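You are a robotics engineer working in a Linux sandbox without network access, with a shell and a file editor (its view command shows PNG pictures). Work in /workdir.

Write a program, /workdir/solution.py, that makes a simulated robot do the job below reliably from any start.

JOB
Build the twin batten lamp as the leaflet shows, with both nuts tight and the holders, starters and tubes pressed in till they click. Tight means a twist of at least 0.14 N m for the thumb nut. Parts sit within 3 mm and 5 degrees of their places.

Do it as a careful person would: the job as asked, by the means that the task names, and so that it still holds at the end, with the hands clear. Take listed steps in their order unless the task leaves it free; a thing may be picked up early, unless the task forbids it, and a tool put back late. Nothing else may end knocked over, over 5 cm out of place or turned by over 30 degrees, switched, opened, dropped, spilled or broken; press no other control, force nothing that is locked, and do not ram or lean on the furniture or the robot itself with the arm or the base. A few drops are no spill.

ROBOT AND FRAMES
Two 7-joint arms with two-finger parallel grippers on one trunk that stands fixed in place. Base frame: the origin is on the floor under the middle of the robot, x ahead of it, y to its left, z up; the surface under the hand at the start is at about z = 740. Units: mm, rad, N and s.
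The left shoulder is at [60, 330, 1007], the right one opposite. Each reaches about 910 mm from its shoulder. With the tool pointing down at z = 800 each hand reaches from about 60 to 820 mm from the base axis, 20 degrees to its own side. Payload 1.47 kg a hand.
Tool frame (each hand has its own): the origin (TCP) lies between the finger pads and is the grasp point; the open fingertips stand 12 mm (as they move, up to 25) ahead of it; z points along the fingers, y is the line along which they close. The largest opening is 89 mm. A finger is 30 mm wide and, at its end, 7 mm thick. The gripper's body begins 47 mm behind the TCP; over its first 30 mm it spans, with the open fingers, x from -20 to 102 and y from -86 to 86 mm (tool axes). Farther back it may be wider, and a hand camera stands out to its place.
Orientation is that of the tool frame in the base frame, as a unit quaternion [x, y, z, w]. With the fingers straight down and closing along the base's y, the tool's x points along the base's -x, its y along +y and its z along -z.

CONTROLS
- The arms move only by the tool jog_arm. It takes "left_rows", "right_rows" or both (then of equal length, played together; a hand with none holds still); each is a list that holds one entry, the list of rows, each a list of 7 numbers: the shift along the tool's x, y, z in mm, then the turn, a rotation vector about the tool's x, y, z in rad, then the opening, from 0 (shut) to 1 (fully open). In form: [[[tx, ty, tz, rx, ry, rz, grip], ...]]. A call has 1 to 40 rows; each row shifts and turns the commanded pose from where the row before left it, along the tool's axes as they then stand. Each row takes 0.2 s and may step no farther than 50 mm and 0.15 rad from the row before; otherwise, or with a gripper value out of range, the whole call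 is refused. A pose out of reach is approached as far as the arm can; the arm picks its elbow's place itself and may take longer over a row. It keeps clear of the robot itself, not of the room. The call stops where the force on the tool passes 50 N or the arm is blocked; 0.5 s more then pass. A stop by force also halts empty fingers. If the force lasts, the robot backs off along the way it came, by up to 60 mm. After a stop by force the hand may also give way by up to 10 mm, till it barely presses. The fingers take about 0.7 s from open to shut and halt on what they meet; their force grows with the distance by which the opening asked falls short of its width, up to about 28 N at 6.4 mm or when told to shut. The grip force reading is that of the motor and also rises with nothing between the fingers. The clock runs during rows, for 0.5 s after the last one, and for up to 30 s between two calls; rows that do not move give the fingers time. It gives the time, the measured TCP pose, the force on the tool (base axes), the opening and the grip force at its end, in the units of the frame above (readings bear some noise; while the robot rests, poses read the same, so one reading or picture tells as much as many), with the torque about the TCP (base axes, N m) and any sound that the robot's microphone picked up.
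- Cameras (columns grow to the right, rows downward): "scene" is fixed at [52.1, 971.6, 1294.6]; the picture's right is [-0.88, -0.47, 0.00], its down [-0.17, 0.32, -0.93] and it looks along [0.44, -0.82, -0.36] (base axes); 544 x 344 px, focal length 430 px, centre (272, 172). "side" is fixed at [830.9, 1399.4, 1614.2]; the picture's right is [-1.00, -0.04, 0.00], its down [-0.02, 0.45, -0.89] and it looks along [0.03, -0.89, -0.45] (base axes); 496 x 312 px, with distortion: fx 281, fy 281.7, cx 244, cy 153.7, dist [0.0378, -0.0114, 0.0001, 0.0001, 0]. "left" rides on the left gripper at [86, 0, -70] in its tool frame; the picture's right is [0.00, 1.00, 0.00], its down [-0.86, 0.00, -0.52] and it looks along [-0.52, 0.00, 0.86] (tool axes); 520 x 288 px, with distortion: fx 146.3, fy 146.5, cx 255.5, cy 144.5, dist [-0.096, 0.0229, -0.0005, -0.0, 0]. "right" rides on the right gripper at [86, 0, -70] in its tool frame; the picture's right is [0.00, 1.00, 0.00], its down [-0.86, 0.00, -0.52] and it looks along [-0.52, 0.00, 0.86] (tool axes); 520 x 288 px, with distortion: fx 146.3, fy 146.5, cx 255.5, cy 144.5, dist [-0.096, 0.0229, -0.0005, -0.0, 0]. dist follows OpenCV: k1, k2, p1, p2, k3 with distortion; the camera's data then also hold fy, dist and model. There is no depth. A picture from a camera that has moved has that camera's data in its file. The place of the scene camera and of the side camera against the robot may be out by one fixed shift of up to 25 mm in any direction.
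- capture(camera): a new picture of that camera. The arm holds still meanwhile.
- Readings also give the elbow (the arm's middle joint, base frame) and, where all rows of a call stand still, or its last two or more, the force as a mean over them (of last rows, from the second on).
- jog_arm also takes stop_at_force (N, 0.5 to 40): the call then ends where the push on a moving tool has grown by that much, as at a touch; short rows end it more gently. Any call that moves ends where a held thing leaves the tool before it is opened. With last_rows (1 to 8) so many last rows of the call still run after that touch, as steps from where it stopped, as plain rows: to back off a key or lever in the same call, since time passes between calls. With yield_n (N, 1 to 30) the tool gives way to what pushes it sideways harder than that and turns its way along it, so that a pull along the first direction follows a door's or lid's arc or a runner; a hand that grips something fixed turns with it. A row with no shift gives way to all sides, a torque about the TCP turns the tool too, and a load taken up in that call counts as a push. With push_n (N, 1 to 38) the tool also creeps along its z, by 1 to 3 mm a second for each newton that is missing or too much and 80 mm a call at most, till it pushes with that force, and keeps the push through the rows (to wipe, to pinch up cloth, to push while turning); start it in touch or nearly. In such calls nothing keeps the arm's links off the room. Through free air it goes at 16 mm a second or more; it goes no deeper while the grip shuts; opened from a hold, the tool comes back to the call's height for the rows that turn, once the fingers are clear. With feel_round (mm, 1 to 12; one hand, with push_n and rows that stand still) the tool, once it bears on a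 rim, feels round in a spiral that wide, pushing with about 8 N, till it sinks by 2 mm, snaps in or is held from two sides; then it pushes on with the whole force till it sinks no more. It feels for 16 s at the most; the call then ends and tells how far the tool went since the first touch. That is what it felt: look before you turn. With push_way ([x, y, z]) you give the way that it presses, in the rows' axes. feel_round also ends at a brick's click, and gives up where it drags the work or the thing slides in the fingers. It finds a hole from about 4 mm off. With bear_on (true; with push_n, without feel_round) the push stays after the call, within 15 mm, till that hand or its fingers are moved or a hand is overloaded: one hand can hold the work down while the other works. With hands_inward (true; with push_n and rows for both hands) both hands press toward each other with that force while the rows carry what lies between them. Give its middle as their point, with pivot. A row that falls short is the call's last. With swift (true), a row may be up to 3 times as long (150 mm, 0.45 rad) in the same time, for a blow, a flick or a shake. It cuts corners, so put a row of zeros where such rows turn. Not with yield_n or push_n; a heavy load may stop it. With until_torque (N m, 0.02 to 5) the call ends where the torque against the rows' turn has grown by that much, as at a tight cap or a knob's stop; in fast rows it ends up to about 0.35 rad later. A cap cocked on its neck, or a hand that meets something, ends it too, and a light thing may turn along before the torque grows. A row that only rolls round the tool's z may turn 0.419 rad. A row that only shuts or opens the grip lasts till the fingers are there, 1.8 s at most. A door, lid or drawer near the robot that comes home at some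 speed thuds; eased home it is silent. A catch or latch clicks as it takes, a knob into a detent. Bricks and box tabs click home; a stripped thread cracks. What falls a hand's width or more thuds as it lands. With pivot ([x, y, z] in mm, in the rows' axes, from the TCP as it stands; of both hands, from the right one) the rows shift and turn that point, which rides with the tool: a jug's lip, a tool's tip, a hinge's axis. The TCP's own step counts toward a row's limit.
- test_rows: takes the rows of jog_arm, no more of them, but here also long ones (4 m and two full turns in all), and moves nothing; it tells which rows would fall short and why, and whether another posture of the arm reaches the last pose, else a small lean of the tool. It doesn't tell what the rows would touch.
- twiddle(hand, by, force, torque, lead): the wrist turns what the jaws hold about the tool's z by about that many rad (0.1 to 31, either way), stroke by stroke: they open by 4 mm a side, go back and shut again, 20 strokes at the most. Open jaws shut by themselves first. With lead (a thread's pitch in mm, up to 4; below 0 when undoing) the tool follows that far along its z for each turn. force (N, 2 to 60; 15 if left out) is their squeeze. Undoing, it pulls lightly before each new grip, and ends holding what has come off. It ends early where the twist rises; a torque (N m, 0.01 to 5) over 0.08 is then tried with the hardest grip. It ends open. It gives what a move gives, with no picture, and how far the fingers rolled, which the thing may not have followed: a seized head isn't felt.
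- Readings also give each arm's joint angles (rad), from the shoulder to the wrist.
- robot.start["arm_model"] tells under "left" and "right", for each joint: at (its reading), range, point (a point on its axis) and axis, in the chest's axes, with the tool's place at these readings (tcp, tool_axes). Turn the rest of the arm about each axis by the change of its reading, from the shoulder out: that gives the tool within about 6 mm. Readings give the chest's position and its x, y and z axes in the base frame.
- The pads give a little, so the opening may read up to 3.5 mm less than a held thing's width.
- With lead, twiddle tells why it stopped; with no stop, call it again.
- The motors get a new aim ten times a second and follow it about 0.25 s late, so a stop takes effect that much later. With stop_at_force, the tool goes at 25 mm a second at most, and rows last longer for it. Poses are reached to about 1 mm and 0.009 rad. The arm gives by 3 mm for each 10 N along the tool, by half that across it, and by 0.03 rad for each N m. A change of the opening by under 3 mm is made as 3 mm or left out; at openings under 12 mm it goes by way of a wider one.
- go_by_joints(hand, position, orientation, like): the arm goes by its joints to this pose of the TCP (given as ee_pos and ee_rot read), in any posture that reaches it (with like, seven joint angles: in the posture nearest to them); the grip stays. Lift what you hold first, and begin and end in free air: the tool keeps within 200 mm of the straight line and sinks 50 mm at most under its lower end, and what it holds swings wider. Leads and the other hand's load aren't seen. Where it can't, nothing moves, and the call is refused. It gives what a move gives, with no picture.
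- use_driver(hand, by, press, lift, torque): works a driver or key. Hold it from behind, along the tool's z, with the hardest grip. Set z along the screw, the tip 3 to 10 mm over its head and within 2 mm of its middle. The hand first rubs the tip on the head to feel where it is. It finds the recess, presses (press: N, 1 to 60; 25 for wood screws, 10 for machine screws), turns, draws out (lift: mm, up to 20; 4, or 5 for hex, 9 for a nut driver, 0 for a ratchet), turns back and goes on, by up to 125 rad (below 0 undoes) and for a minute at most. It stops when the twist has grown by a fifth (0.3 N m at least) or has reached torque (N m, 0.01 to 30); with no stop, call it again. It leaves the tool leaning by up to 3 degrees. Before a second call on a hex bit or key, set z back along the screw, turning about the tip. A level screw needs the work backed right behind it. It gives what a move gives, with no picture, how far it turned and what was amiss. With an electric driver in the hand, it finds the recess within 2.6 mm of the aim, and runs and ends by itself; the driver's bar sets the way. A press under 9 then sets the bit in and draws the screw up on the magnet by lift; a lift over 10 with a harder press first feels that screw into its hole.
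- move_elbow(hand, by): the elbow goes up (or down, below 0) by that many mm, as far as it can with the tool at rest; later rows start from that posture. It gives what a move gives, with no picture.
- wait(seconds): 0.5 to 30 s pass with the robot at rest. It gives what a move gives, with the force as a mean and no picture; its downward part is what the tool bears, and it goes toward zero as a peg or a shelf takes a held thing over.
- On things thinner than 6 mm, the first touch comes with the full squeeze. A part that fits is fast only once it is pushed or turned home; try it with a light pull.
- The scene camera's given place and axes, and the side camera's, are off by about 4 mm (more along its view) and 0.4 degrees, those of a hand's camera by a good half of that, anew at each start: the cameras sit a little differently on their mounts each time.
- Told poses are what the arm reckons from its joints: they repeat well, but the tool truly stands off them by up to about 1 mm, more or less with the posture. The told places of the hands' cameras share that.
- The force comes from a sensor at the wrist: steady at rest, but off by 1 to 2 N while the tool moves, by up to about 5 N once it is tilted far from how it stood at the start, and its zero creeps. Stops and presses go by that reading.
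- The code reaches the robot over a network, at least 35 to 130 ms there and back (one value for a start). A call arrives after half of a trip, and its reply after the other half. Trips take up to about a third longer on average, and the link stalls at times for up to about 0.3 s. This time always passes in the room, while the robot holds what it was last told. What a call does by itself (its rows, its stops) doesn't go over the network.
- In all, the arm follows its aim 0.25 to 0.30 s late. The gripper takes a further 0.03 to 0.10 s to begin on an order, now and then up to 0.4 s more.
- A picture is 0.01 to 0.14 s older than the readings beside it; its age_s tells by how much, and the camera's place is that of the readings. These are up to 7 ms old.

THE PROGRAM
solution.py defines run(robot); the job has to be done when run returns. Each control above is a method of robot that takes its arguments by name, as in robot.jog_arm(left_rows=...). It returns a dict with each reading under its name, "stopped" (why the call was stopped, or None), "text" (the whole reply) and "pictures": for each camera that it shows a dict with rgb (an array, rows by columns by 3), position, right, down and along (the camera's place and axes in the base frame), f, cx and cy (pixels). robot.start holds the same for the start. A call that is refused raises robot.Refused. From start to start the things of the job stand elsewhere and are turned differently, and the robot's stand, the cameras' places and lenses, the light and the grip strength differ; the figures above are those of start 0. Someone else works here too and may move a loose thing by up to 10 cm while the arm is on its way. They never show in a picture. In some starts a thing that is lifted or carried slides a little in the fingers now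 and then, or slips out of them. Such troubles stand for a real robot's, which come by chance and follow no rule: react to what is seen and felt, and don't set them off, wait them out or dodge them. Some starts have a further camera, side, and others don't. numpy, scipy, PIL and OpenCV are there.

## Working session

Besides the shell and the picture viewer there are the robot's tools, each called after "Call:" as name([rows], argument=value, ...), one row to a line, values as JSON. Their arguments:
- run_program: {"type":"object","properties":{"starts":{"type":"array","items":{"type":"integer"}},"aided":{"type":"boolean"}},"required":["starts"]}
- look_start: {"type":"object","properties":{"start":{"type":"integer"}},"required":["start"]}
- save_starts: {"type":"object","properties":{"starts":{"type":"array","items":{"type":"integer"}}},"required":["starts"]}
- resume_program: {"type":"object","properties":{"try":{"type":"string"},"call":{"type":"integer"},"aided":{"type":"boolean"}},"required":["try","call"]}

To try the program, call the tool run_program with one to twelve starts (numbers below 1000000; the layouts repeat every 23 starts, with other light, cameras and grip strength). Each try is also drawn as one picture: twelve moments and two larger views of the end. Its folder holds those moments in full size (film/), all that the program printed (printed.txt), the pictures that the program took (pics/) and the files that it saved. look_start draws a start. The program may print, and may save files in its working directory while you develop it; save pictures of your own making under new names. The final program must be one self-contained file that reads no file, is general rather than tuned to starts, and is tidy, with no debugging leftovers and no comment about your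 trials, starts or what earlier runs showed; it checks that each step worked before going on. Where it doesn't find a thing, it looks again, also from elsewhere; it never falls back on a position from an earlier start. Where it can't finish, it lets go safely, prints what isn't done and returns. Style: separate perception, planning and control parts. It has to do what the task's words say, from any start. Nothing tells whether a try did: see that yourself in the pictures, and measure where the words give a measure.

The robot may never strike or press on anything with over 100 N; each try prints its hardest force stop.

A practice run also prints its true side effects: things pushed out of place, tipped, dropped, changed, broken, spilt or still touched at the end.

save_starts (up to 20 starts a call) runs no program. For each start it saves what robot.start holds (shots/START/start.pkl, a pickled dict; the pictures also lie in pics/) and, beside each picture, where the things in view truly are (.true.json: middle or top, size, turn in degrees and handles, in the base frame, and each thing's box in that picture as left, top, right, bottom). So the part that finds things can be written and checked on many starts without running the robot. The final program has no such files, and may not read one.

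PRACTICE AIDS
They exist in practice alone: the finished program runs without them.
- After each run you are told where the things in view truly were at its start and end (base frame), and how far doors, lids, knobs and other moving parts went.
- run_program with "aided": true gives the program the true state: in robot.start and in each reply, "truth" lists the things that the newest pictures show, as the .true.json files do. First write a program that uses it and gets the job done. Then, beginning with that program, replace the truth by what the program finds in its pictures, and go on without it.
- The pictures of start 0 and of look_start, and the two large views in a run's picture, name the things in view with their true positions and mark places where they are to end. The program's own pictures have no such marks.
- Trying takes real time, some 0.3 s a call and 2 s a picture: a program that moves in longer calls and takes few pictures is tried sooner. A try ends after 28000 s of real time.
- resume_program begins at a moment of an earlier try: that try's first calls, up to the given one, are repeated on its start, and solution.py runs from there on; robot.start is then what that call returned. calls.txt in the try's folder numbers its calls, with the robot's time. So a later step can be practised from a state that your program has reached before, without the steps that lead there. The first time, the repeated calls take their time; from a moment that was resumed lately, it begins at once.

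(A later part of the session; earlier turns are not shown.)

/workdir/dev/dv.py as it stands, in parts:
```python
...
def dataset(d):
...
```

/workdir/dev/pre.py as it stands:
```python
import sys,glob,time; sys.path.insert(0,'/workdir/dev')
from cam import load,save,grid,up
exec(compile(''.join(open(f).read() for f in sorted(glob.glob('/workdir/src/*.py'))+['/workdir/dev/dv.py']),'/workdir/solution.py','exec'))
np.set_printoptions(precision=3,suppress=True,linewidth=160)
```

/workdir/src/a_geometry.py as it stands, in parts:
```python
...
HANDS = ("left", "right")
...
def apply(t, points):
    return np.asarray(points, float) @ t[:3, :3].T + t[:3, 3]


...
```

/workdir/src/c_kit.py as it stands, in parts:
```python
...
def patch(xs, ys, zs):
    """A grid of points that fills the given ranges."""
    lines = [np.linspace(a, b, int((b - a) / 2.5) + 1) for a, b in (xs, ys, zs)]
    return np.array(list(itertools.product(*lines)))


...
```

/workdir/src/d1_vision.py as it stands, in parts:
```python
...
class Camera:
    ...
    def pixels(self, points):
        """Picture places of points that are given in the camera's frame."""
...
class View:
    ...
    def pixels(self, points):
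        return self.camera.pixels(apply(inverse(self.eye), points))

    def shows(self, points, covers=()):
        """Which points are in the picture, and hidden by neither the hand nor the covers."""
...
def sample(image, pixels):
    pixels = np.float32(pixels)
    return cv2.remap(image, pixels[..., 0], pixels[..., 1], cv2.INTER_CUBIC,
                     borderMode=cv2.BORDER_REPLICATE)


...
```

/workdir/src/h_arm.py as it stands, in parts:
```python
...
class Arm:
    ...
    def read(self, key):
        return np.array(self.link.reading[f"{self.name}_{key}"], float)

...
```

Call:
run_program(starts=[3,4,8,9,10,12,13,15,18,19], aided=true)

```text
start 3: the program ran to its end; ended at 81 s after 70 calls; force stops 0; side effects: none; picture: runs/010_start3/film.png
truly, at the start (base frame, mm): lamp driver middle [543.0, 387.0, 767.0], turned 80.0 degrees; thumb nut middle [714.0, 391.0, 763.0], turned 164.0 degrees; thumb nut middle [716.0, 324.0, 763.0], turned 123.0 degrees; tube holder middle [550.0, 115.0, 761.0], turned 133.0 degrees; tube holder middle [512.0, -11.0, 752.0], turned -143.0 degrees; tube holder middle [567.0, -291.0, 761.0], turned -93.0 degrees; tube holder middle [640.0, -362.0, 761.0], turned -38.0 degrees; starter middle [652.0, -315.0, 764.0], turned 148.0 degrees; starter middle [652.0, -138.0, 764.0], turned 88.0 degrees; light tube middle [768.0, 60.0, 770.0], turned -90.0 degrees; light tube middle [820.0, 60.0, 770.0], turned -90.0 degrees; batten tray middle [645.0, 60.0, 767.0], turned -90.0 degrees; batten kit board middle [700.0, 60.0, 755.0], turned -90.0 degrees
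truly, at the end (base frame, mm): lamp driver middle [543.0, 387.0, 767.0], turned 80.0 degrees; thumb nut middle [714.0, 391.0, 763.0], turned 164.0 degrees; thumb nut middle [716.0, 324.0, 763.0], turned 123.0 degrees; tube holder middle [550.0, 115.0, 761.0], turned 133.0 degrees; tube holder middle [512.0, -11.0, 752.0], turned -143.0 degrees; tube holder middle [567.0, -291.0, 761.0], turned -93.0 degrees; tube holder middle [640.0, -362.0, 761.0], turned -38.0 degrees; starter middle [652.0, -138.0, 764.0], turned 88.0 degrees; light tube middle [768.0, 60.0, 770.0], turned -90.0 degrees; light tube middle [820.0, 60.0, 770.0], turned -90.0 degrees; batten tray middle [645.0, 60.0, 767.0], turned -90.0 degrees; batten kit board middle [700.0, 60.0, 755.0], turned -90.0 degrees
[644.11  59.19 765.48  -0.    -0.     0.  ] 0.9601206573549808
left [644.69  60.21 767.84  -0.     0.    -0.  ] [ 86.98   0.04 -72.6 ] [146.24 146.44] [254.94 143.97] [0.97 0.95 0.98]
right [644.97  59.61 767.67  -0.    -0.    -0.  ] [ 84.52  -1.16 -64.36] [146.4 146.6] [254.9  143.98] [0.97 0.97 0.98]
real 90.33788323402405

start 4: the program ran to its end; ended at 88 s after 70 calls; force stops 0; side effects: none; picture: runs/010_start4/film.png
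truly, at the start (base frame, mm): lamp driver middle [449.0, 39.0, 759.0], turned -76.0 degrees; thumb nut middle [689.0, 266.0, 764.0], turned 80.0 degrees; thumb nut middle [663.0, 370.0, 764.0], turned 32.0 degrees; tube holder middle [459.0, -57.0, 747.0], turned -89.0 degrees; tube holder middle [519.0, -246.0, 761.0], turned 14.0 degrees; tube holder middle [452.0, -279.0, 747.0], turned 121.0 degrees; tube holder middle [456.0, -246.0, 747.0], turned 157.0 degrees; starter middle [609.0, -247.0, 765.0], turned 165.0 degrees; starter middle [717.0, -281.0, 765.0], turned 116.0 degrees; light tube middle [718.0, -40.0, 770.0], turned -90.0 degrees; light tube middle [770.0, -40.0, 770.0], turned -90.0 degrees; batten tray middle [595.0, -40.0, 767.0], turned -90.0 degrees; batten kit board middle [650.0, -40.0, 755.0], turned -90.0 degrees
truly, at the end (base frame, mm): lamp driver middle [449.0, 39.0, 759.0], turned -76.0 degrees; thumb nut middle [689.0, 266.0, 764.0], turned 80.0 degrees; thumb nut middle [663.0, 370.0, 764.0], turned 32.0 degrees; tube holder middle [459.0, -57.0, 747.0], turned -89.0 degrees; tube holder middle [519.0, -246.0, 761.0], turned 14.0 degrees; tube holder middle [456.0, -246.0, 747.0], turned 157.0 degrees; starter middle [717.0, -281.0, 765.0], turned 116.0 degrees; light tube middle [718.0, -40.0, 770.0], turned -90.0 degrees; light tube middle [770.0, -40.0, 770.0], turned -90.0 degrees; batten tray middle [595.0, -40.0, 767.0], turned -90.0 degrees; batten kit board middle [650.0, -40.0, 755.0], turned -90.0 degrees; batten leaflet middle [920.0, -40.0, 873.0], turned -90.0 degrees
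[596.87 -40.08 765.36  -0.    -0.    -0.  ] 0.9389878703014396
left [595.42 -39.29 768.53   0.    -0.    -0.  ] [ 84.38  -0.52 -73.41] [146.25 146.45] [255.07 143.9 ] [0.97 0.95 0.98]
right [594.53 -39.64 767.99   0.     0.     0.  ] [ 82.86   1.89 -68.87] [146.32 146.52] [254.96 144.19] [0.97 0.96 0.98]
real 93.77921724319458

start 8: the program ran to its end; ended at 74 s after 69 calls; force stops 0; side effects: none; picture: runs/010_start8/film.png
truly, at the start (base frame, mm): lamp driver middle [455.0, 441.0, 767.0], turned -114.0 degrees; thumb nut middle [634.0, 463.0, 763.0], turned 142.0 degrees; thumb nut middle [678.0, 372.0, 763.0], turned 135.0 degrees; tube holder middle [417.0, -39.0, 747.0], turned -67.0 degrees; tube holder middle [429.0, 91.0, 759.0], turned -180.0 degrees; tube holder middle [543.0, -101.0, 761.0], turned -152.0 degrees; tube holder middle [534.0, -310.0, 761.0], turned -62.0 degrees; starter middle [557.0, -240.0, 764.0], turned 28.0 degrees; starter middle [583.0, -316.0, 764.0], turned 38.0 degrees; light tube middle [668.0, 110.0, 770.0], turned -90.0 degrees; light tube middle [720.0, 110.0, 770.0], turned -90.0 degrees; batten tray middle [545.0, 110.0, 767.0], turned -90.0 degrees; batten kit board middle [600.0, 110.0, 755.0], turned -90.0 degrees
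truly, at the end (base frame, mm): lamp driver middle [455.0, 441.0, 767.0], turned -114.0 degrees; thumb nut middle [634.0, 463.0, 763.0], turned 142.0 degrees; thumb nut middle [678.0, 372.0, 763.0], turned 135.0 degrees; tube holder middle [417.0, -39.0, 747.0], turned -67.0 degrees; tube holder middle [429.0, 91.0, 759.0], turned -180.0 degrees; tube holder middle [543.0, -101.0, 761.0], turned -152.0 degrees; tube holder middle [534.0, -310.0, 761.0], turned -62.0 degrees; starter middle [557.0, -240.0, 764.0], turned 28.0 degrees; starter middle [583.0, -316.0, 764.0], turned 38.0 degrees; light tube middle [668.0, 110.0, 770.0], turned -90.0 degrees; light tube middle [720.0, 110.0, 770.0], turned -90.0 degrees; batten tray middle [545.0, 110.0, 767.0], turned -90.0 degrees; batten kit board middle [600.0, 110.0, 755.0], turned -90.0 degrees
[542.89 109.77 768.44  -0.    -0.     0.  ] 0.9337854393509561
left [545.2  110.31 767.71  -0.    -0.     0.  ] [ 87.92  -0.25 -69.14] [146.27 146.47] [254.87 143.93] [0.97 0.96 0.98]
right [544.84 109.62 767.84   0.     0.    -0.  ] [ 84.09   0.9  -71.62] [146.33 146.53] [254.91 143.95] [0.97 0.95 0.97]
real 89.34312176704407

start 9: the program ran to its end; ended at 82 s after 70 calls; force stops 0; side effects: none; picture: runs/010_start9/film.png
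truly, at the start (base frame, mm): lamp driver middle [556.0, 326.0, 767.0], turned -105.0 degrees; thumb nut middle [730.0, 292.0, 763.0], turned 6.0 degrees; thumb nut middle [647.0, 254.0, 763.0], turned -172.0 degrees; tube holder middle [497.0, -117.0, 761.0], turned -163.0 degrees; tube holder middle [459.0, -185.0, 752.0], turned -179.0 degrees; tube holder middle [525.0, -412.0, 761.0], turned -141.0 degrees; tube holder middle [467.0, -235.0, 747.0], turned -75.0 degrees; starter middle [736.0, -306.0, 764.0], turned -139.0 degrees; starter middle [596.0, -365.0, 764.0], turned 77.0 degrees; light tube middle [718.0, 10.0, 770.0], turned -90.0 degrees; light tube middle [770.0, 10.0, 770.0], turned -90.0 degrees; batten tray middle [595.0, 10.0, 767.0], turned -90.0 degrees; batten kit board middle [650.0, 10.0, 755.0], turned -90.0 degrees
truly, at the end (base frame, mm): lamp driver middle [556.0, 326.0, 767.0], turned -105.0 degrees; thumb nut middle [730.0, 292.0, 763.0], turned 6.0 degrees; thumb nut middle [647.0, 254.0, 763.0], turned -172.0 degrees; tube holder middle [497.0, -117.0, 761.0], turned -163.0 degrees; tube holder middle [459.0, -185.0, 752.0], turned -179.0 degrees; tube holder middle [525.0, -412.0, 761.0], turned -141.0 degrees; tube holder middle [467.0, -235.0, 747.0], turned -75.0 degrees; light tube middle [718.0, 10.0, 770.0], turned -90.0 degrees; light tube middle [770.0, 10.0, 770.0], turned -90.0 degrees; batten tray middle [595.0, 10.0, 767.0], turned -90.0 degrees; batten kit board middle [650.0, 10.0, 755.0], turned -90.0 degrees; batten leaflet middle [920.0, 10.0, 873.0], turned -90.0 degrees
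[596.09   9.5  767.19  -0.     0.     0.  ] 0.9591248316342569
left [594.75   9.98 767.61   0.     0.    -0.01] [ 84.82   1.07 -70.78] [146.26 146.46] [255.1  144.13] [0.97 0.95 0.98]
right [595.07   9.8  767.91   0.    -0.    -0.  ] [ 86.15   1.72 -73.5 ] [146.19 146.39] [255.   143.72] [0.97 0.95 0.98]
real 95.58874416351318

start 10: the program ran to its end; ended at 85 s after 70 calls; force stops 0; side effects: none; picture: runs/010_start10/film.png
truly, at the start (base frame, mm): lamp driver middle [502.0, 302.0, 767.0], turned -172.0 degrees; thumb nut middle [614.0, 352.0, 764.0], turned 21.0 degrees; thumb nut middle [698.0, 295.0, 764.0], turned 83.0 degrees; tube holder middle [489.0, 54.0, 761.0], turned -175.0 degrees; tube holder middle [489.0, -332.0, 761.0], turned 146.0 degrees; tube holder middle [519.0, -268.0, 761.0], turned 97.0 degrees; tube holder middle [463.0, -131.0, 752.0], turned -171.0 degrees; starter middle [736.0, -273.0, 765.0], turned 136.0 degrees; starter middle [705.0, -368.0, 765.0], turned 158.0 degrees; light tube middle [718.0, -40.0, 770.0], turned -90.0 degrees; light tube middle [770.0, -40.0, 770.0], turned -90.0 degrees; batten tray middle [595.0, -40.0, 767.0], turned -90.0 degrees; batten kit board middle [650.0, -40.0, 755.0], turned -90.0 degrees
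truly, at the end (base frame, mm): lamp driver middle [502.0, 302.0, 767.0], turned -172.0 degrees; thumb nut middle [614.0, 352.0, 764.0], turned 21.0 degrees; thumb nut middle [698.0, 295.0, 764.0], turned 83.0 degrees; tube holder middle [489.0, 54.0, 761.0], turned -175.0 degrees; tube holder middle [489.0, -332.0, 761.0], turned 146.0 degrees; tube holder middle [519.0, -268.0, 761.0], turned 97.0 degrees; tube holder middle [463.0, -131.0, 752.0], turned -171.0 degrees; starter middle [736.0, -273.0, 765.0], turned 136.0 degrees; starter middle [705.0, -368.0, 765.0], turned 158.0 degrees; light tube middle [718.0, -40.0, 770.0], turned -90.0 degrees; light tube middle [770.0, -40.0, 770.0], turned -90.0 degrees; batten tray middle [595.0, -40.0, 767.0], turned -90.0 degrees; batten kit board middle [650.0, -40.0, 755.0], turned -90.0 degrees; batten leaflet middle [920.0, -40.0, 873.0], turned -90.0 degrees
[594.25 -41.9  768.7   -0.    -0.     0.  ] 0.9511214420528528
left [595.38 -40.02 767.51  -0.    -0.     0.  ] [ 87.04  -1.47 -69.21] [146.27 146.47] [254.96 143.73] [0.96 0.94 0.98]
right [594.84 -40.03 767.77  -0.    -0.     0.  ] [ 87.48   0.16 -69.75] [146.26 146.46] [254.94 143.92] [0.97 0.95 0.98]
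real 88.19366264343262

start 12: the program ran to its end; ended at 79 s after 70 calls; force stops 0; side effects: none; picture: runs/010_start12/film.png
truly, at the start (base frame, mm): lamp driver middle [497.0, 354.0, 767.0], turned 140.0 degrees; thumb nut middle [688.0, 300.0, 763.0], turned 19.0 degrees; thumb nut middle [599.0, 229.0, 763.0], turned -178.0 degrees; tube holder middle [423.0, -83.0, 756.0], turned -180.0 degrees; tube holder middle [404.0, -252.0, 747.0], turned -74.0 degrees; tube holder middle [545.0, -468.0, 761.0], turned -62.0 degrees; tube holder middle [538.0, -336.0, 761.0], turned 70.0 degrees; starter middle [687.0, -276.0, 764.0], turned -156.0 degrees; starter middle [622.0, -287.0, 764.0], turned 107.0 degrees; light tube middle [668.0, -40.0, 770.0], turned -90.0 degrees; light tube middle [720.0, -40.0, 770.0], turned -90.0 degrees; batten tray middle [545.0, -40.0, 767.0], turned -90.0 degrees; batten kit board middle [600.0, -40.0, 755.0], turned -90.0 degrees
truly, at the end (base frame, mm): lamp driver middle [497.0, 354.0, 767.0], turned 140.0 degrees; thumb nut middle [688.0, 300.0, 763.0], turned 19.0 degrees; thumb nut middle [599.0, 229.0, 763.0], turned -178.0 degrees; tube holder middle [423.0, -83.0, 756.0], turned -180.0 degrees; tube holder middle [404.0, -252.0, 747.0], turned -74.0 degrees; tube holder middle [545.0, -468.0, 761.0], turned -62.0 degrees; tube holder middle [538.0, -336.0, 761.0], turned 70.0 degrees; starter middle [687.0, -276.0, 764.0], turned -156.0 degrees; starter middle [622.0, -287.0, 764.0], turned 107.0 degrees; light tube middle [668.0, -40.0, 770.0], turned -90.0 degrees; light tube middle [720.0, -40.0, 770.0], turned -90.0 degrees; batten tray middle [545.0, -40.0, 767.0],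 turned -90.0 degrees; batten kit board middle [600.0, -40.0, 755.0], turned -90.0 degrees
[541.34 -39.04 765.08  -0.    -0.     0.  ] 0.9383877687776911
left [545.03 -39.78 767.17  -0.    -0.    -0.  ] [ 88.48   1.77 -72.08] [146.16 146.36] [255.01 144.09] [0.97 0.96 0.97]
right [545.3  -39.67 767.99   0.     0.    -0.  ] [ 82.7    1.43 -69.59] [146.34 146.54] [254.99 143.86] [0.97 0.95 0.97]
real 83.95827889442444

start 13: the program ran to its end; ended at 77 s after 70 calls; force stops 0; side effects: none; picture: runs/010_start13/film.png
truly, at the start (base frame, mm): lamp driver middle [486.0, 317.0, 767.0], turned -131.0 degrees; thumb nut middle [564.0, 291.0, 763.0], turned 179.0 degrees; thumb nut middle [594.0, 416.0, 763.0], turned 146.0 degrees; tube holder middle [409.0, 59.0, 747.0], turned -20.0 degrees; tube holder middle [535.0, -243.0, 761.0], turned 78.0 degrees; tube holder middle [443.0, -29.0, 761.0], turned -144.0 degrees; tube holder middle [423.0, -373.0, 755.0], turned -153.0 degrees; starter middle [640.0, -200.0, 764.0], turned 153.0 degrees; starter middle [552.0, -328.0, 764.0], turned 175.0 degrees; light tube middle [668.0, 60.0, 770.0], turned -90.0 degrees; light tube middle [720.0, 60.0, 770.0], turned -90.0 degrees; batten tray middle [545.0, 60.0, 767.0], turned -90.0 degrees; batten kit board middle [600.0, 60.0, 755.0], turned -90.0 degrees
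truly, at the end (base frame, mm): lamp driver middle [486.0, 317.0, 767.0], turned -131.0 degrees; thumb nut middle [564.0, 291.0, 763.0], turned 179.0 degrees; thumb nut middle [594.0, 416.0, 763.0], turned 146.0 degrees; tube holder middle [409.0, 59.0, 747.0], turned -20.0 degrees; tube holder middle [443.0, -29.0, 761.0], turned -144.0 degrees; starter middle [640.0, -200.0, 764.0], turned 153.0 degrees; light tube middle [668.0, 60.0, 770.0], turned -90.0 degrees; light tube middle [720.0, 60.0, 770.0], turned -90.0 degrees; batten tray middle [545.0, 60.0, 767.0], turned -90.0 degrees; batten kit board middle [600.0, 60.0, 755.0], turned -90.0 degrees
[546.37  62.29 767.51   0.     0.     0.  ] 0.92759901900797
left [544.33  60.91 767.87   0.    -0.    -0.  ] [ 84.79   1.45 -70.54] [146.27 146.47] [255.09 143.92] [0.96 0.92 0.96]
right [545.    60.11 768.15  -0.    -0.    -0.  ] [ 85.24  -0.18 -69.96] [146.28 146.48] [255.04 143.68] [0.94 0.9  0.94]
real 87.02995419502258

start 15: the program ran to its end; ended at 85 s after 70 calls; force stops 0; side effects: none; picture: runs/010_start15/film.png
truly, at the start (base frame, mm): lamp driver middle [514.0, 426.0, 767.0], turned -75.0 degrees; thumb nut middle [727.0, 294.0, 763.0], turned 8.0 degrees; thumb nut middle [679.0, 385.0, 763.0], turned -139.0 degrees; tube holder middle [541.0, -258.0, 761.0], turned 110.0 degrees; tube holder middle [428.0, -207.0, 758.0], turned -180.0 degrees; tube holder middle [463.0, -163.0, 761.0], turned -102.0 degrees; tube holder middle [440.0, -325.0, 761.0], turned 140.0 degrees; starter middle [572.0, -297.0, 764.0], turned 20.0 degrees; starter middle [575.0, -148.0, 764.0], turned 77.0 degrees; light tube middle [668.0, 60.0, 770.0], turned -90.0 degrees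; light tube middle [720.0, 60.0, 770.0], turned -90.0 degrees; batten tray middle [545.0, 60.0, 767.0], turned -90.0 degrees; batten kit board middle [600.0, 60.0, 755.0], turned -90.0 degrees
truly, at the end (base frame, mm): lamp driver middle [514.0, 426.0, 767.0], turned -75.0 degrees; thumb nut middle [727.0, 294.0, 763.0], turned 8.0 degrees; thumb nut middle [679.0, 385.0, 763.0], turned -139.0 degrees; tube holder middle [541.0, -258.0, 761.0], turned 110.0 degrees; tube holder middle [428.0, -207.0, 758.0], turned -180.0 degrees; tube holder middle [463.0, -163.0, 761.0], turned -102.0 degrees; tube holder middle [440.0, -325.0, 761.0], turned 140.0 degrees; starter middle [572.0, -297.0, 764.0], turned 20.0 degrees; starter middle [575.0, -148.0, 764.0], turned 77.0 degrees; light tube middle [668.0, 60.0, 770.0], turned -90.0 degrees; light tube middle [720.0, 60.0, 770.0], turned -90.0 degrees; batten tray middle [545.0, 60.0, 767.0], turned -90.0 degrees; batten kit board middle [600.0, 60.0, 755.0], turned -90.0 degrees; batten leaflet middle [870.0, 60.0, 873.0], turned -90.0 degrees
[543.28  59.59 767.99  -0.     0.    -0.  ] 0.9470283664097683
left [543.68  60.16 767.7    0.     0.    -0.01] [ 86.01  -0.6  -70.2 ] [146.29 146.49] [255.12 144.29] [0.97 0.94 0.98]
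right [545.31  59.5  768.49   0.     0.    -0.  ] [ 83.07   1.41 -69.65] [146.33 146.53] [255.11 143.86] [0.97 0.95 0.98]
real 98.15386366844177

start 18: the program ran to its end; ended at 76 s after 70 calls; force stops 0; side effects: none; picture: runs/010_start18/film.png
truly, at the start (base frame, mm): lamp driver middle [544.0, 403.0, 767.0], turned 14.0 degrees; thumb nut middle [752.0, 306.0, 764.0], turned -174.0 degrees; thumb nut middle [687.0, 383.0, 764.0], turned -143.0 degrees; tube holder middle [496.0, -89.0, 761.0], turned -157.0 degrees; tube holder middle [464.0, -247.0, 753.0], turned -165.0 degrees; tube holder middle [457.0, -154.0, 747.0], turned -99.0 degrees; tube holder middle [491.0, -192.0, 761.0], turned -157.0 degrees; starter middle [668.0, -212.0, 765.0], turned 150.0 degrees; starter middle [664.0, -341.0, 765.0], turned -156.0 degrees; light tube middle [718.0, 10.0, 770.0], turned -90.0 degrees; light tube middle [770.0, 10.0, 770.0], turned -90.0 degrees; batten tray middle [595.0, 10.0, 767.0], turned -90.0 degrees; batten kit board middle [650.0, 10.0, 755.0], turned -90.0 degrees
truly, at the end (base frame, mm): lamp driver middle [544.0, 403.0, 767.0], turned 14.0 degrees; thumb nut middle [752.0, 306.0, 764.0], turned -174.0 degrees; thumb nut middle [687.0, 383.0, 764.0], turned -143.0 degrees; tube holder middle [496.0, -89.0, 761.0], turned -157.0 degrees; tube holder middle [464.0, -247.0, 753.0], turned -165.0 degrees; tube holder middle [457.0, -154.0, 747.0], turned -99.0 degrees; tube holder middle [491.0, -192.0, 761.0], turned -157.0 degrees; starter middle [668.0, -212.0, 765.0], turned 150.0 degrees; light tube middle [718.0, 10.0, 770.0], turned -90.0 degrees; light tube middle [770.0, 10.0, 770.0], turned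 -90.0 degrees; batten tray middle [595.0, 10.0, 767.0], turned -90.0 degrees; batten kit board middle [650.0, 10.0, 755.0], turned -90.0 degrees; batten leaflet middle [920.0, 10.0, 873.0], turned -90.0 degrees
[592.99  11.01 766.97   0.     0.     0.  ] 0.947529725113107
left [594.53   8.96 767.9   -0.    -0.     0.  ] [ 86.03   1.49 -70.73] [146.3 146.5] [254.82 143.77] [0.97 0.93 0.97]
right [595.29  10.3  768.61   0.    -0.    -0.  ] [ 83.    -0.42 -69.76] [146.38 146.58] [255.01 143.71] [0.97 0.96 0.98]
real 90.96502637863159

start 19: the program ran to its end; ended at 75 s after 69 calls; force stops 0; side effects: none; picture: runs/010_start19/film.png
truly, at the start (base frame, mm): lamp driver middle [507.0, 135.0, 762.0], turned 56.0 degrees; thumb nut middle [751.0, 294.0, 763.0], turned 52.0 degrees; thumb nut middle [708.0, 370.0, 763.0], turned 124.0 degrees; tube holder middle [549.0, -312.0, 761.0], turned -157.0 degrees; tube holder middle [516.0, -84.0, 753.0], turned -157.0 degrees; tube holder middle [570.0, -373.0, 761.0], turned 87.0 degrees; tube holder middle [546.0, -137.0, 761.0], turned -160.0 degrees; starter middle [750.0, -353.0, 764.0], turned 137.0 degrees; starter middle [683.0, -213.0, 764.0], turned 92.0 degrees; light tube middle [768.0, 10.0, 770.0], turned -90.0 degrees; light tube middle [820.0, 10.0, 770.0], turned -90.0 degrees; batten tray middle [645.0, 10.0, 767.0], turned -90.0 degrees; batten kit board middle [700.0, 10.0, 755.0], turned -90.0 degrees
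truly, at the end (base frame, mm): lamp driver middle [507.0, 135.0, 762.0], turned 56.0 degrees; thumb nut middle [751.0, 294.0, 763.0], turned 52.0 degrees; thumb nut middle [708.0, 370.0, 763.0], turned 124.0 degrees; tube holder middle [549.0, -312.0, 761.0], turned -157.0 degrees; tube holder middle [516.0, -84.0, 753.0], turned -157.0 degrees; tube holder middle [570.0, -373.0, 761.0], turned 87.0 degrees; tube holder middle [546.0, -137.0, 761.0], turned -160.0 degrees; starter middle [750.0, -353.0, 764.0], turned 137.0 degrees; starter middle [683.0, -213.0, 764.0], turned 92.0 degrees; light tube middle [768.0, 10.0, 770.0], turned -90.0 degrees; light tube middle [820.0, 10.0, 770.0], turned -90.0 degrees; batten tray middle [645.0, 10.0, 767.0], turned -90.0 degrees; batten kit board middle [700.0, 10.0, 755.0], turned -90.0 degrees; batten leaflet middle [975.0, -11.0, 873.0], turned -91.0 degrees
[646.28   7.85 772.01  -0.    -0.     0.  ] 0.9019866261081297
left [644.93   9.69 768.18  -0.    -0.     0.  ] [ 84.27  -0.83 -67.08] [146.42 146.62] [255.01 143.72] [0.94 0.88 0.93]
right [645.25   9.36 768.05   0.    -0.    -0.  ] [ 85.68   2.09 -69.83] [146.31 146.51] [255.05 143.84] [0.95 0.93 0.95]
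real 85.47672057151794
```

```bash
cd /workdir && mkdir -p data && for d in runs/009_* runs/010_*; do n=${d##*start}; mkdir -p data/$n; mv $d/cap_*.pkl $d/cal_*.pkl data/$n/; done; du -sh data runs; df -h /workdir | tail -1
cat > /tmp/a.py <<'E'
exec(open('/workdir/dev/pre.py').read())
import collections
S=collections.defaultdict(list); ims=[]
for d in sorted(glob.glob('/workdir/data/*')):
    V,tray=dataset(d); W={}
    for h in HANDS:
        w=[]
        for v in V:
            if v.tag=='cal' and v.h==h:
                P=apply(tray[h],patch((-50,50),(-140,140),(0,0))[::7]); P=P[v.shows(P)]
                c=np.median(sample(v.rgb,v.pixels(P)[None])[0],axis=0); w.append(c)
        W[h]=np.median(np.array(w)/np.mean(w,axis=1,keepdims=True),axis=0); print(d[14:],h[0],W[h],np.max(w,axis=1).round(),end=' | ')
    print()
    for v in V:
        def at(P):
            P=np.reshape(P,(-1,3)); P=P[v.shows(P)]
            return list(sample(v.rgb,v.pixels(P)[None])[0]/W[v.h]) if len(P) else []
        if v.tag[0]=='close':
            S[v.tag[1]]+=at(np.array(v.tag[2])+[0,0,5]+patch((-3,3),(-3,3),(0,0)))
        if v.tag=='survey':
            S['wood']+=at(apply(tray[v.h],patch((-260,-220),(-400,200),(-28,-28))[::13]))
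            S['mat']+=at(apply(tray[v.h],patch((75,100),(-100,100),(-14,-14))[::13]))
            S['rack']+=at(apply(tray[v.h],[(-46,-300,-2),(28,-280,-2)]))
for k,c in S.items():
    r,g,b=np.log(np.maximum(np.array(c),0)+4).T
    print(k,len(c),'r-b',np.percentile(r-b,[0.1,2,50,98,99.9]),'g-r',np.percentile(g-r,[0.1,2,50,98,99.9]),'g',np.exp(np.percentile(g,[2,50,98])).round())
E
python /tmp/a.py
```

```text
177M	data
319M	runs
/dev/vda        252G  1.9G   80G   3% /
1 l [1.027 1.009 0.964] [190. 189. 168.] | 1 r [1.003 1.009 0.988] [167. 154. 149.] | 
10 l [1.005 1.008 0.987] [187. 197. 182.] | 10 r [1.024 1.008 0.968] [209. 192. 169.] | 
12 l [1.078 0.994 0.928] [200. 194. 200.] | 12 r [1.023 1.011 0.967] [208. 191. 168.] | 
13 l [1.01  1.011 0.979] [228. 237. 192.] | 13 r [1.017 1.01  0.973] [224. 248. 196.] | 
15 l [0.999 1.008 0.992] [180. 173. 200.] | 15 r [0.95  1.02  1.031] [196. 191. 165.] | 
18 l [0.993 1.011 0.996] [191. 195. 214.] | 18 r [1.03  1.012 0.958] [199. 175. 160.] | 
19 l [1.033 1.011 0.96 ] [240. 254. 233.] | 19 r [1.006 1.013 0.982] [212. 206. 189.] | 
2 l [1.06 1.   0.94] [236. 211. 221.] | 2 r [0.981 0.982 1.037] [234. 233. 216.] | 
3 l [1.01  1.011 0.978] [185. 192. 197.] | 3 r [1.032 0.999 0.968] [202. 192. 178.] | 
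4 l [1.054 1.    0.946] [211. 229. 215.] | 4 r [0.978 1.013 1.009] [210. 191. 187.] | 
6 l [0.992 1.002 1.007] [190. 185. 211.] | 6 r [0.99  1.014 0.996] [190. 190. 155.] | 
8 l [0.979 1.018 1.002] [185. 196. 189.] | 8 r [0.997 1.009 0.994] [204. 210. 170.] | 
9 l [1.001 1.011 0.988] [225. 212. 216.] | 9 r [1.005 1.007 0.988] [206. 196. 177.] | 
wood 17888 r-b [0.244 0.311 0.477 0.584 0.619] g-r [-0.219 -0.207 -0.176 -0.115 -0.062] g [133. 180. 224.]
mat 2691 r-b [-0.267 -0.23  -0.187 -0.146  0.09 ] g-r [0.123 0.243 0.29  0.346 0.38 ] g [ 69. 106. 132.]
rack 78 r-b [0.311 0.335 0.4   0.458 0.468] g-r [-0.164 -0.163 -0.138 -0.084 -0.076] g [171. 200. 231.]
thumb nut 468 r-b [0.423 0.534 0.94  1.271 1.433] g-r [-0.308 -0.236 -0.174 -0.042 -0.012] g [ 74. 143. 241.]
lamp driver 234 r-b [-0.057 -0.028  0.008  0.027  0.034] g-r [-0.024 -0.015 -0.003  0.009  0.023] g [151. 211. 256.]
starter 468 r-b [-0.398 -0.368 -0.273 -0.133 -0.116] g-r [0.328 0.371 0.744 0.895 0.932] g [ 93. 163. 247.]
tube holder 936 r-b [-0.048 -0.043  0.109  0.179  0.21 ] g-r [-0.075 -0.061 -0.029  0.008  0.017] g [138. 216. 257.]
```

```bash
cd /workdir && ls src data runs | head -60 && tail -20 src/f_paths.py
```

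```text
data:
1
10
12
13
15
18
19
2
3
4
6
8
9

runs:
003_start0
004_start0
005_start0
006_start0
007_start0
008_start0
008_start2
009_start1
009_start2
009_start6
010_start10
010_start12
010_start13
010_start15
010_start18
010_start19
010_start3
010_start4
010_start8
010_start9

src:
a_geometry.py
b_shapes.py
c_kit.py
d1_vision.py
d2_find.py
e_kinematics.py
f_paths.py
h_arm.py
        return [end]
    first = depth and plan_path(model, start, via, boxes, load, depth - 1)
    second = first and plan_path(model, via, end, boxes, load, depth - 1)
    return first + second if second else None


def plan_look(arm, point, height, boxes, yaws, lean=-0.2):
    """A tool pose with the camera that high over the point, or as near to there as the arm gets."""
    inward = unit((arm.model.shoulder - point) * [1, 1, 0]) + 0.25 * Z
    for back in (0, 30, 60, 100, 150, 220):
        options = []
        for yaw in yaws:
            axes = pointing_down(yaw, lean)
            target = pose(point + height * Z + back * inward - axes @ arm.camera.mount[:3, 3], axes)
            if clearance(target[None], *hand_balls(OPEN), boxes)[0] > 25:
                options.append((best_posture(arm.model, target, boxes, arm.joints)[1], target))
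        cost, target = min(options, key=lambda option: option[0], default=(np.inf, None))
        if np.isfinite(cost):
            return target
    return None
```

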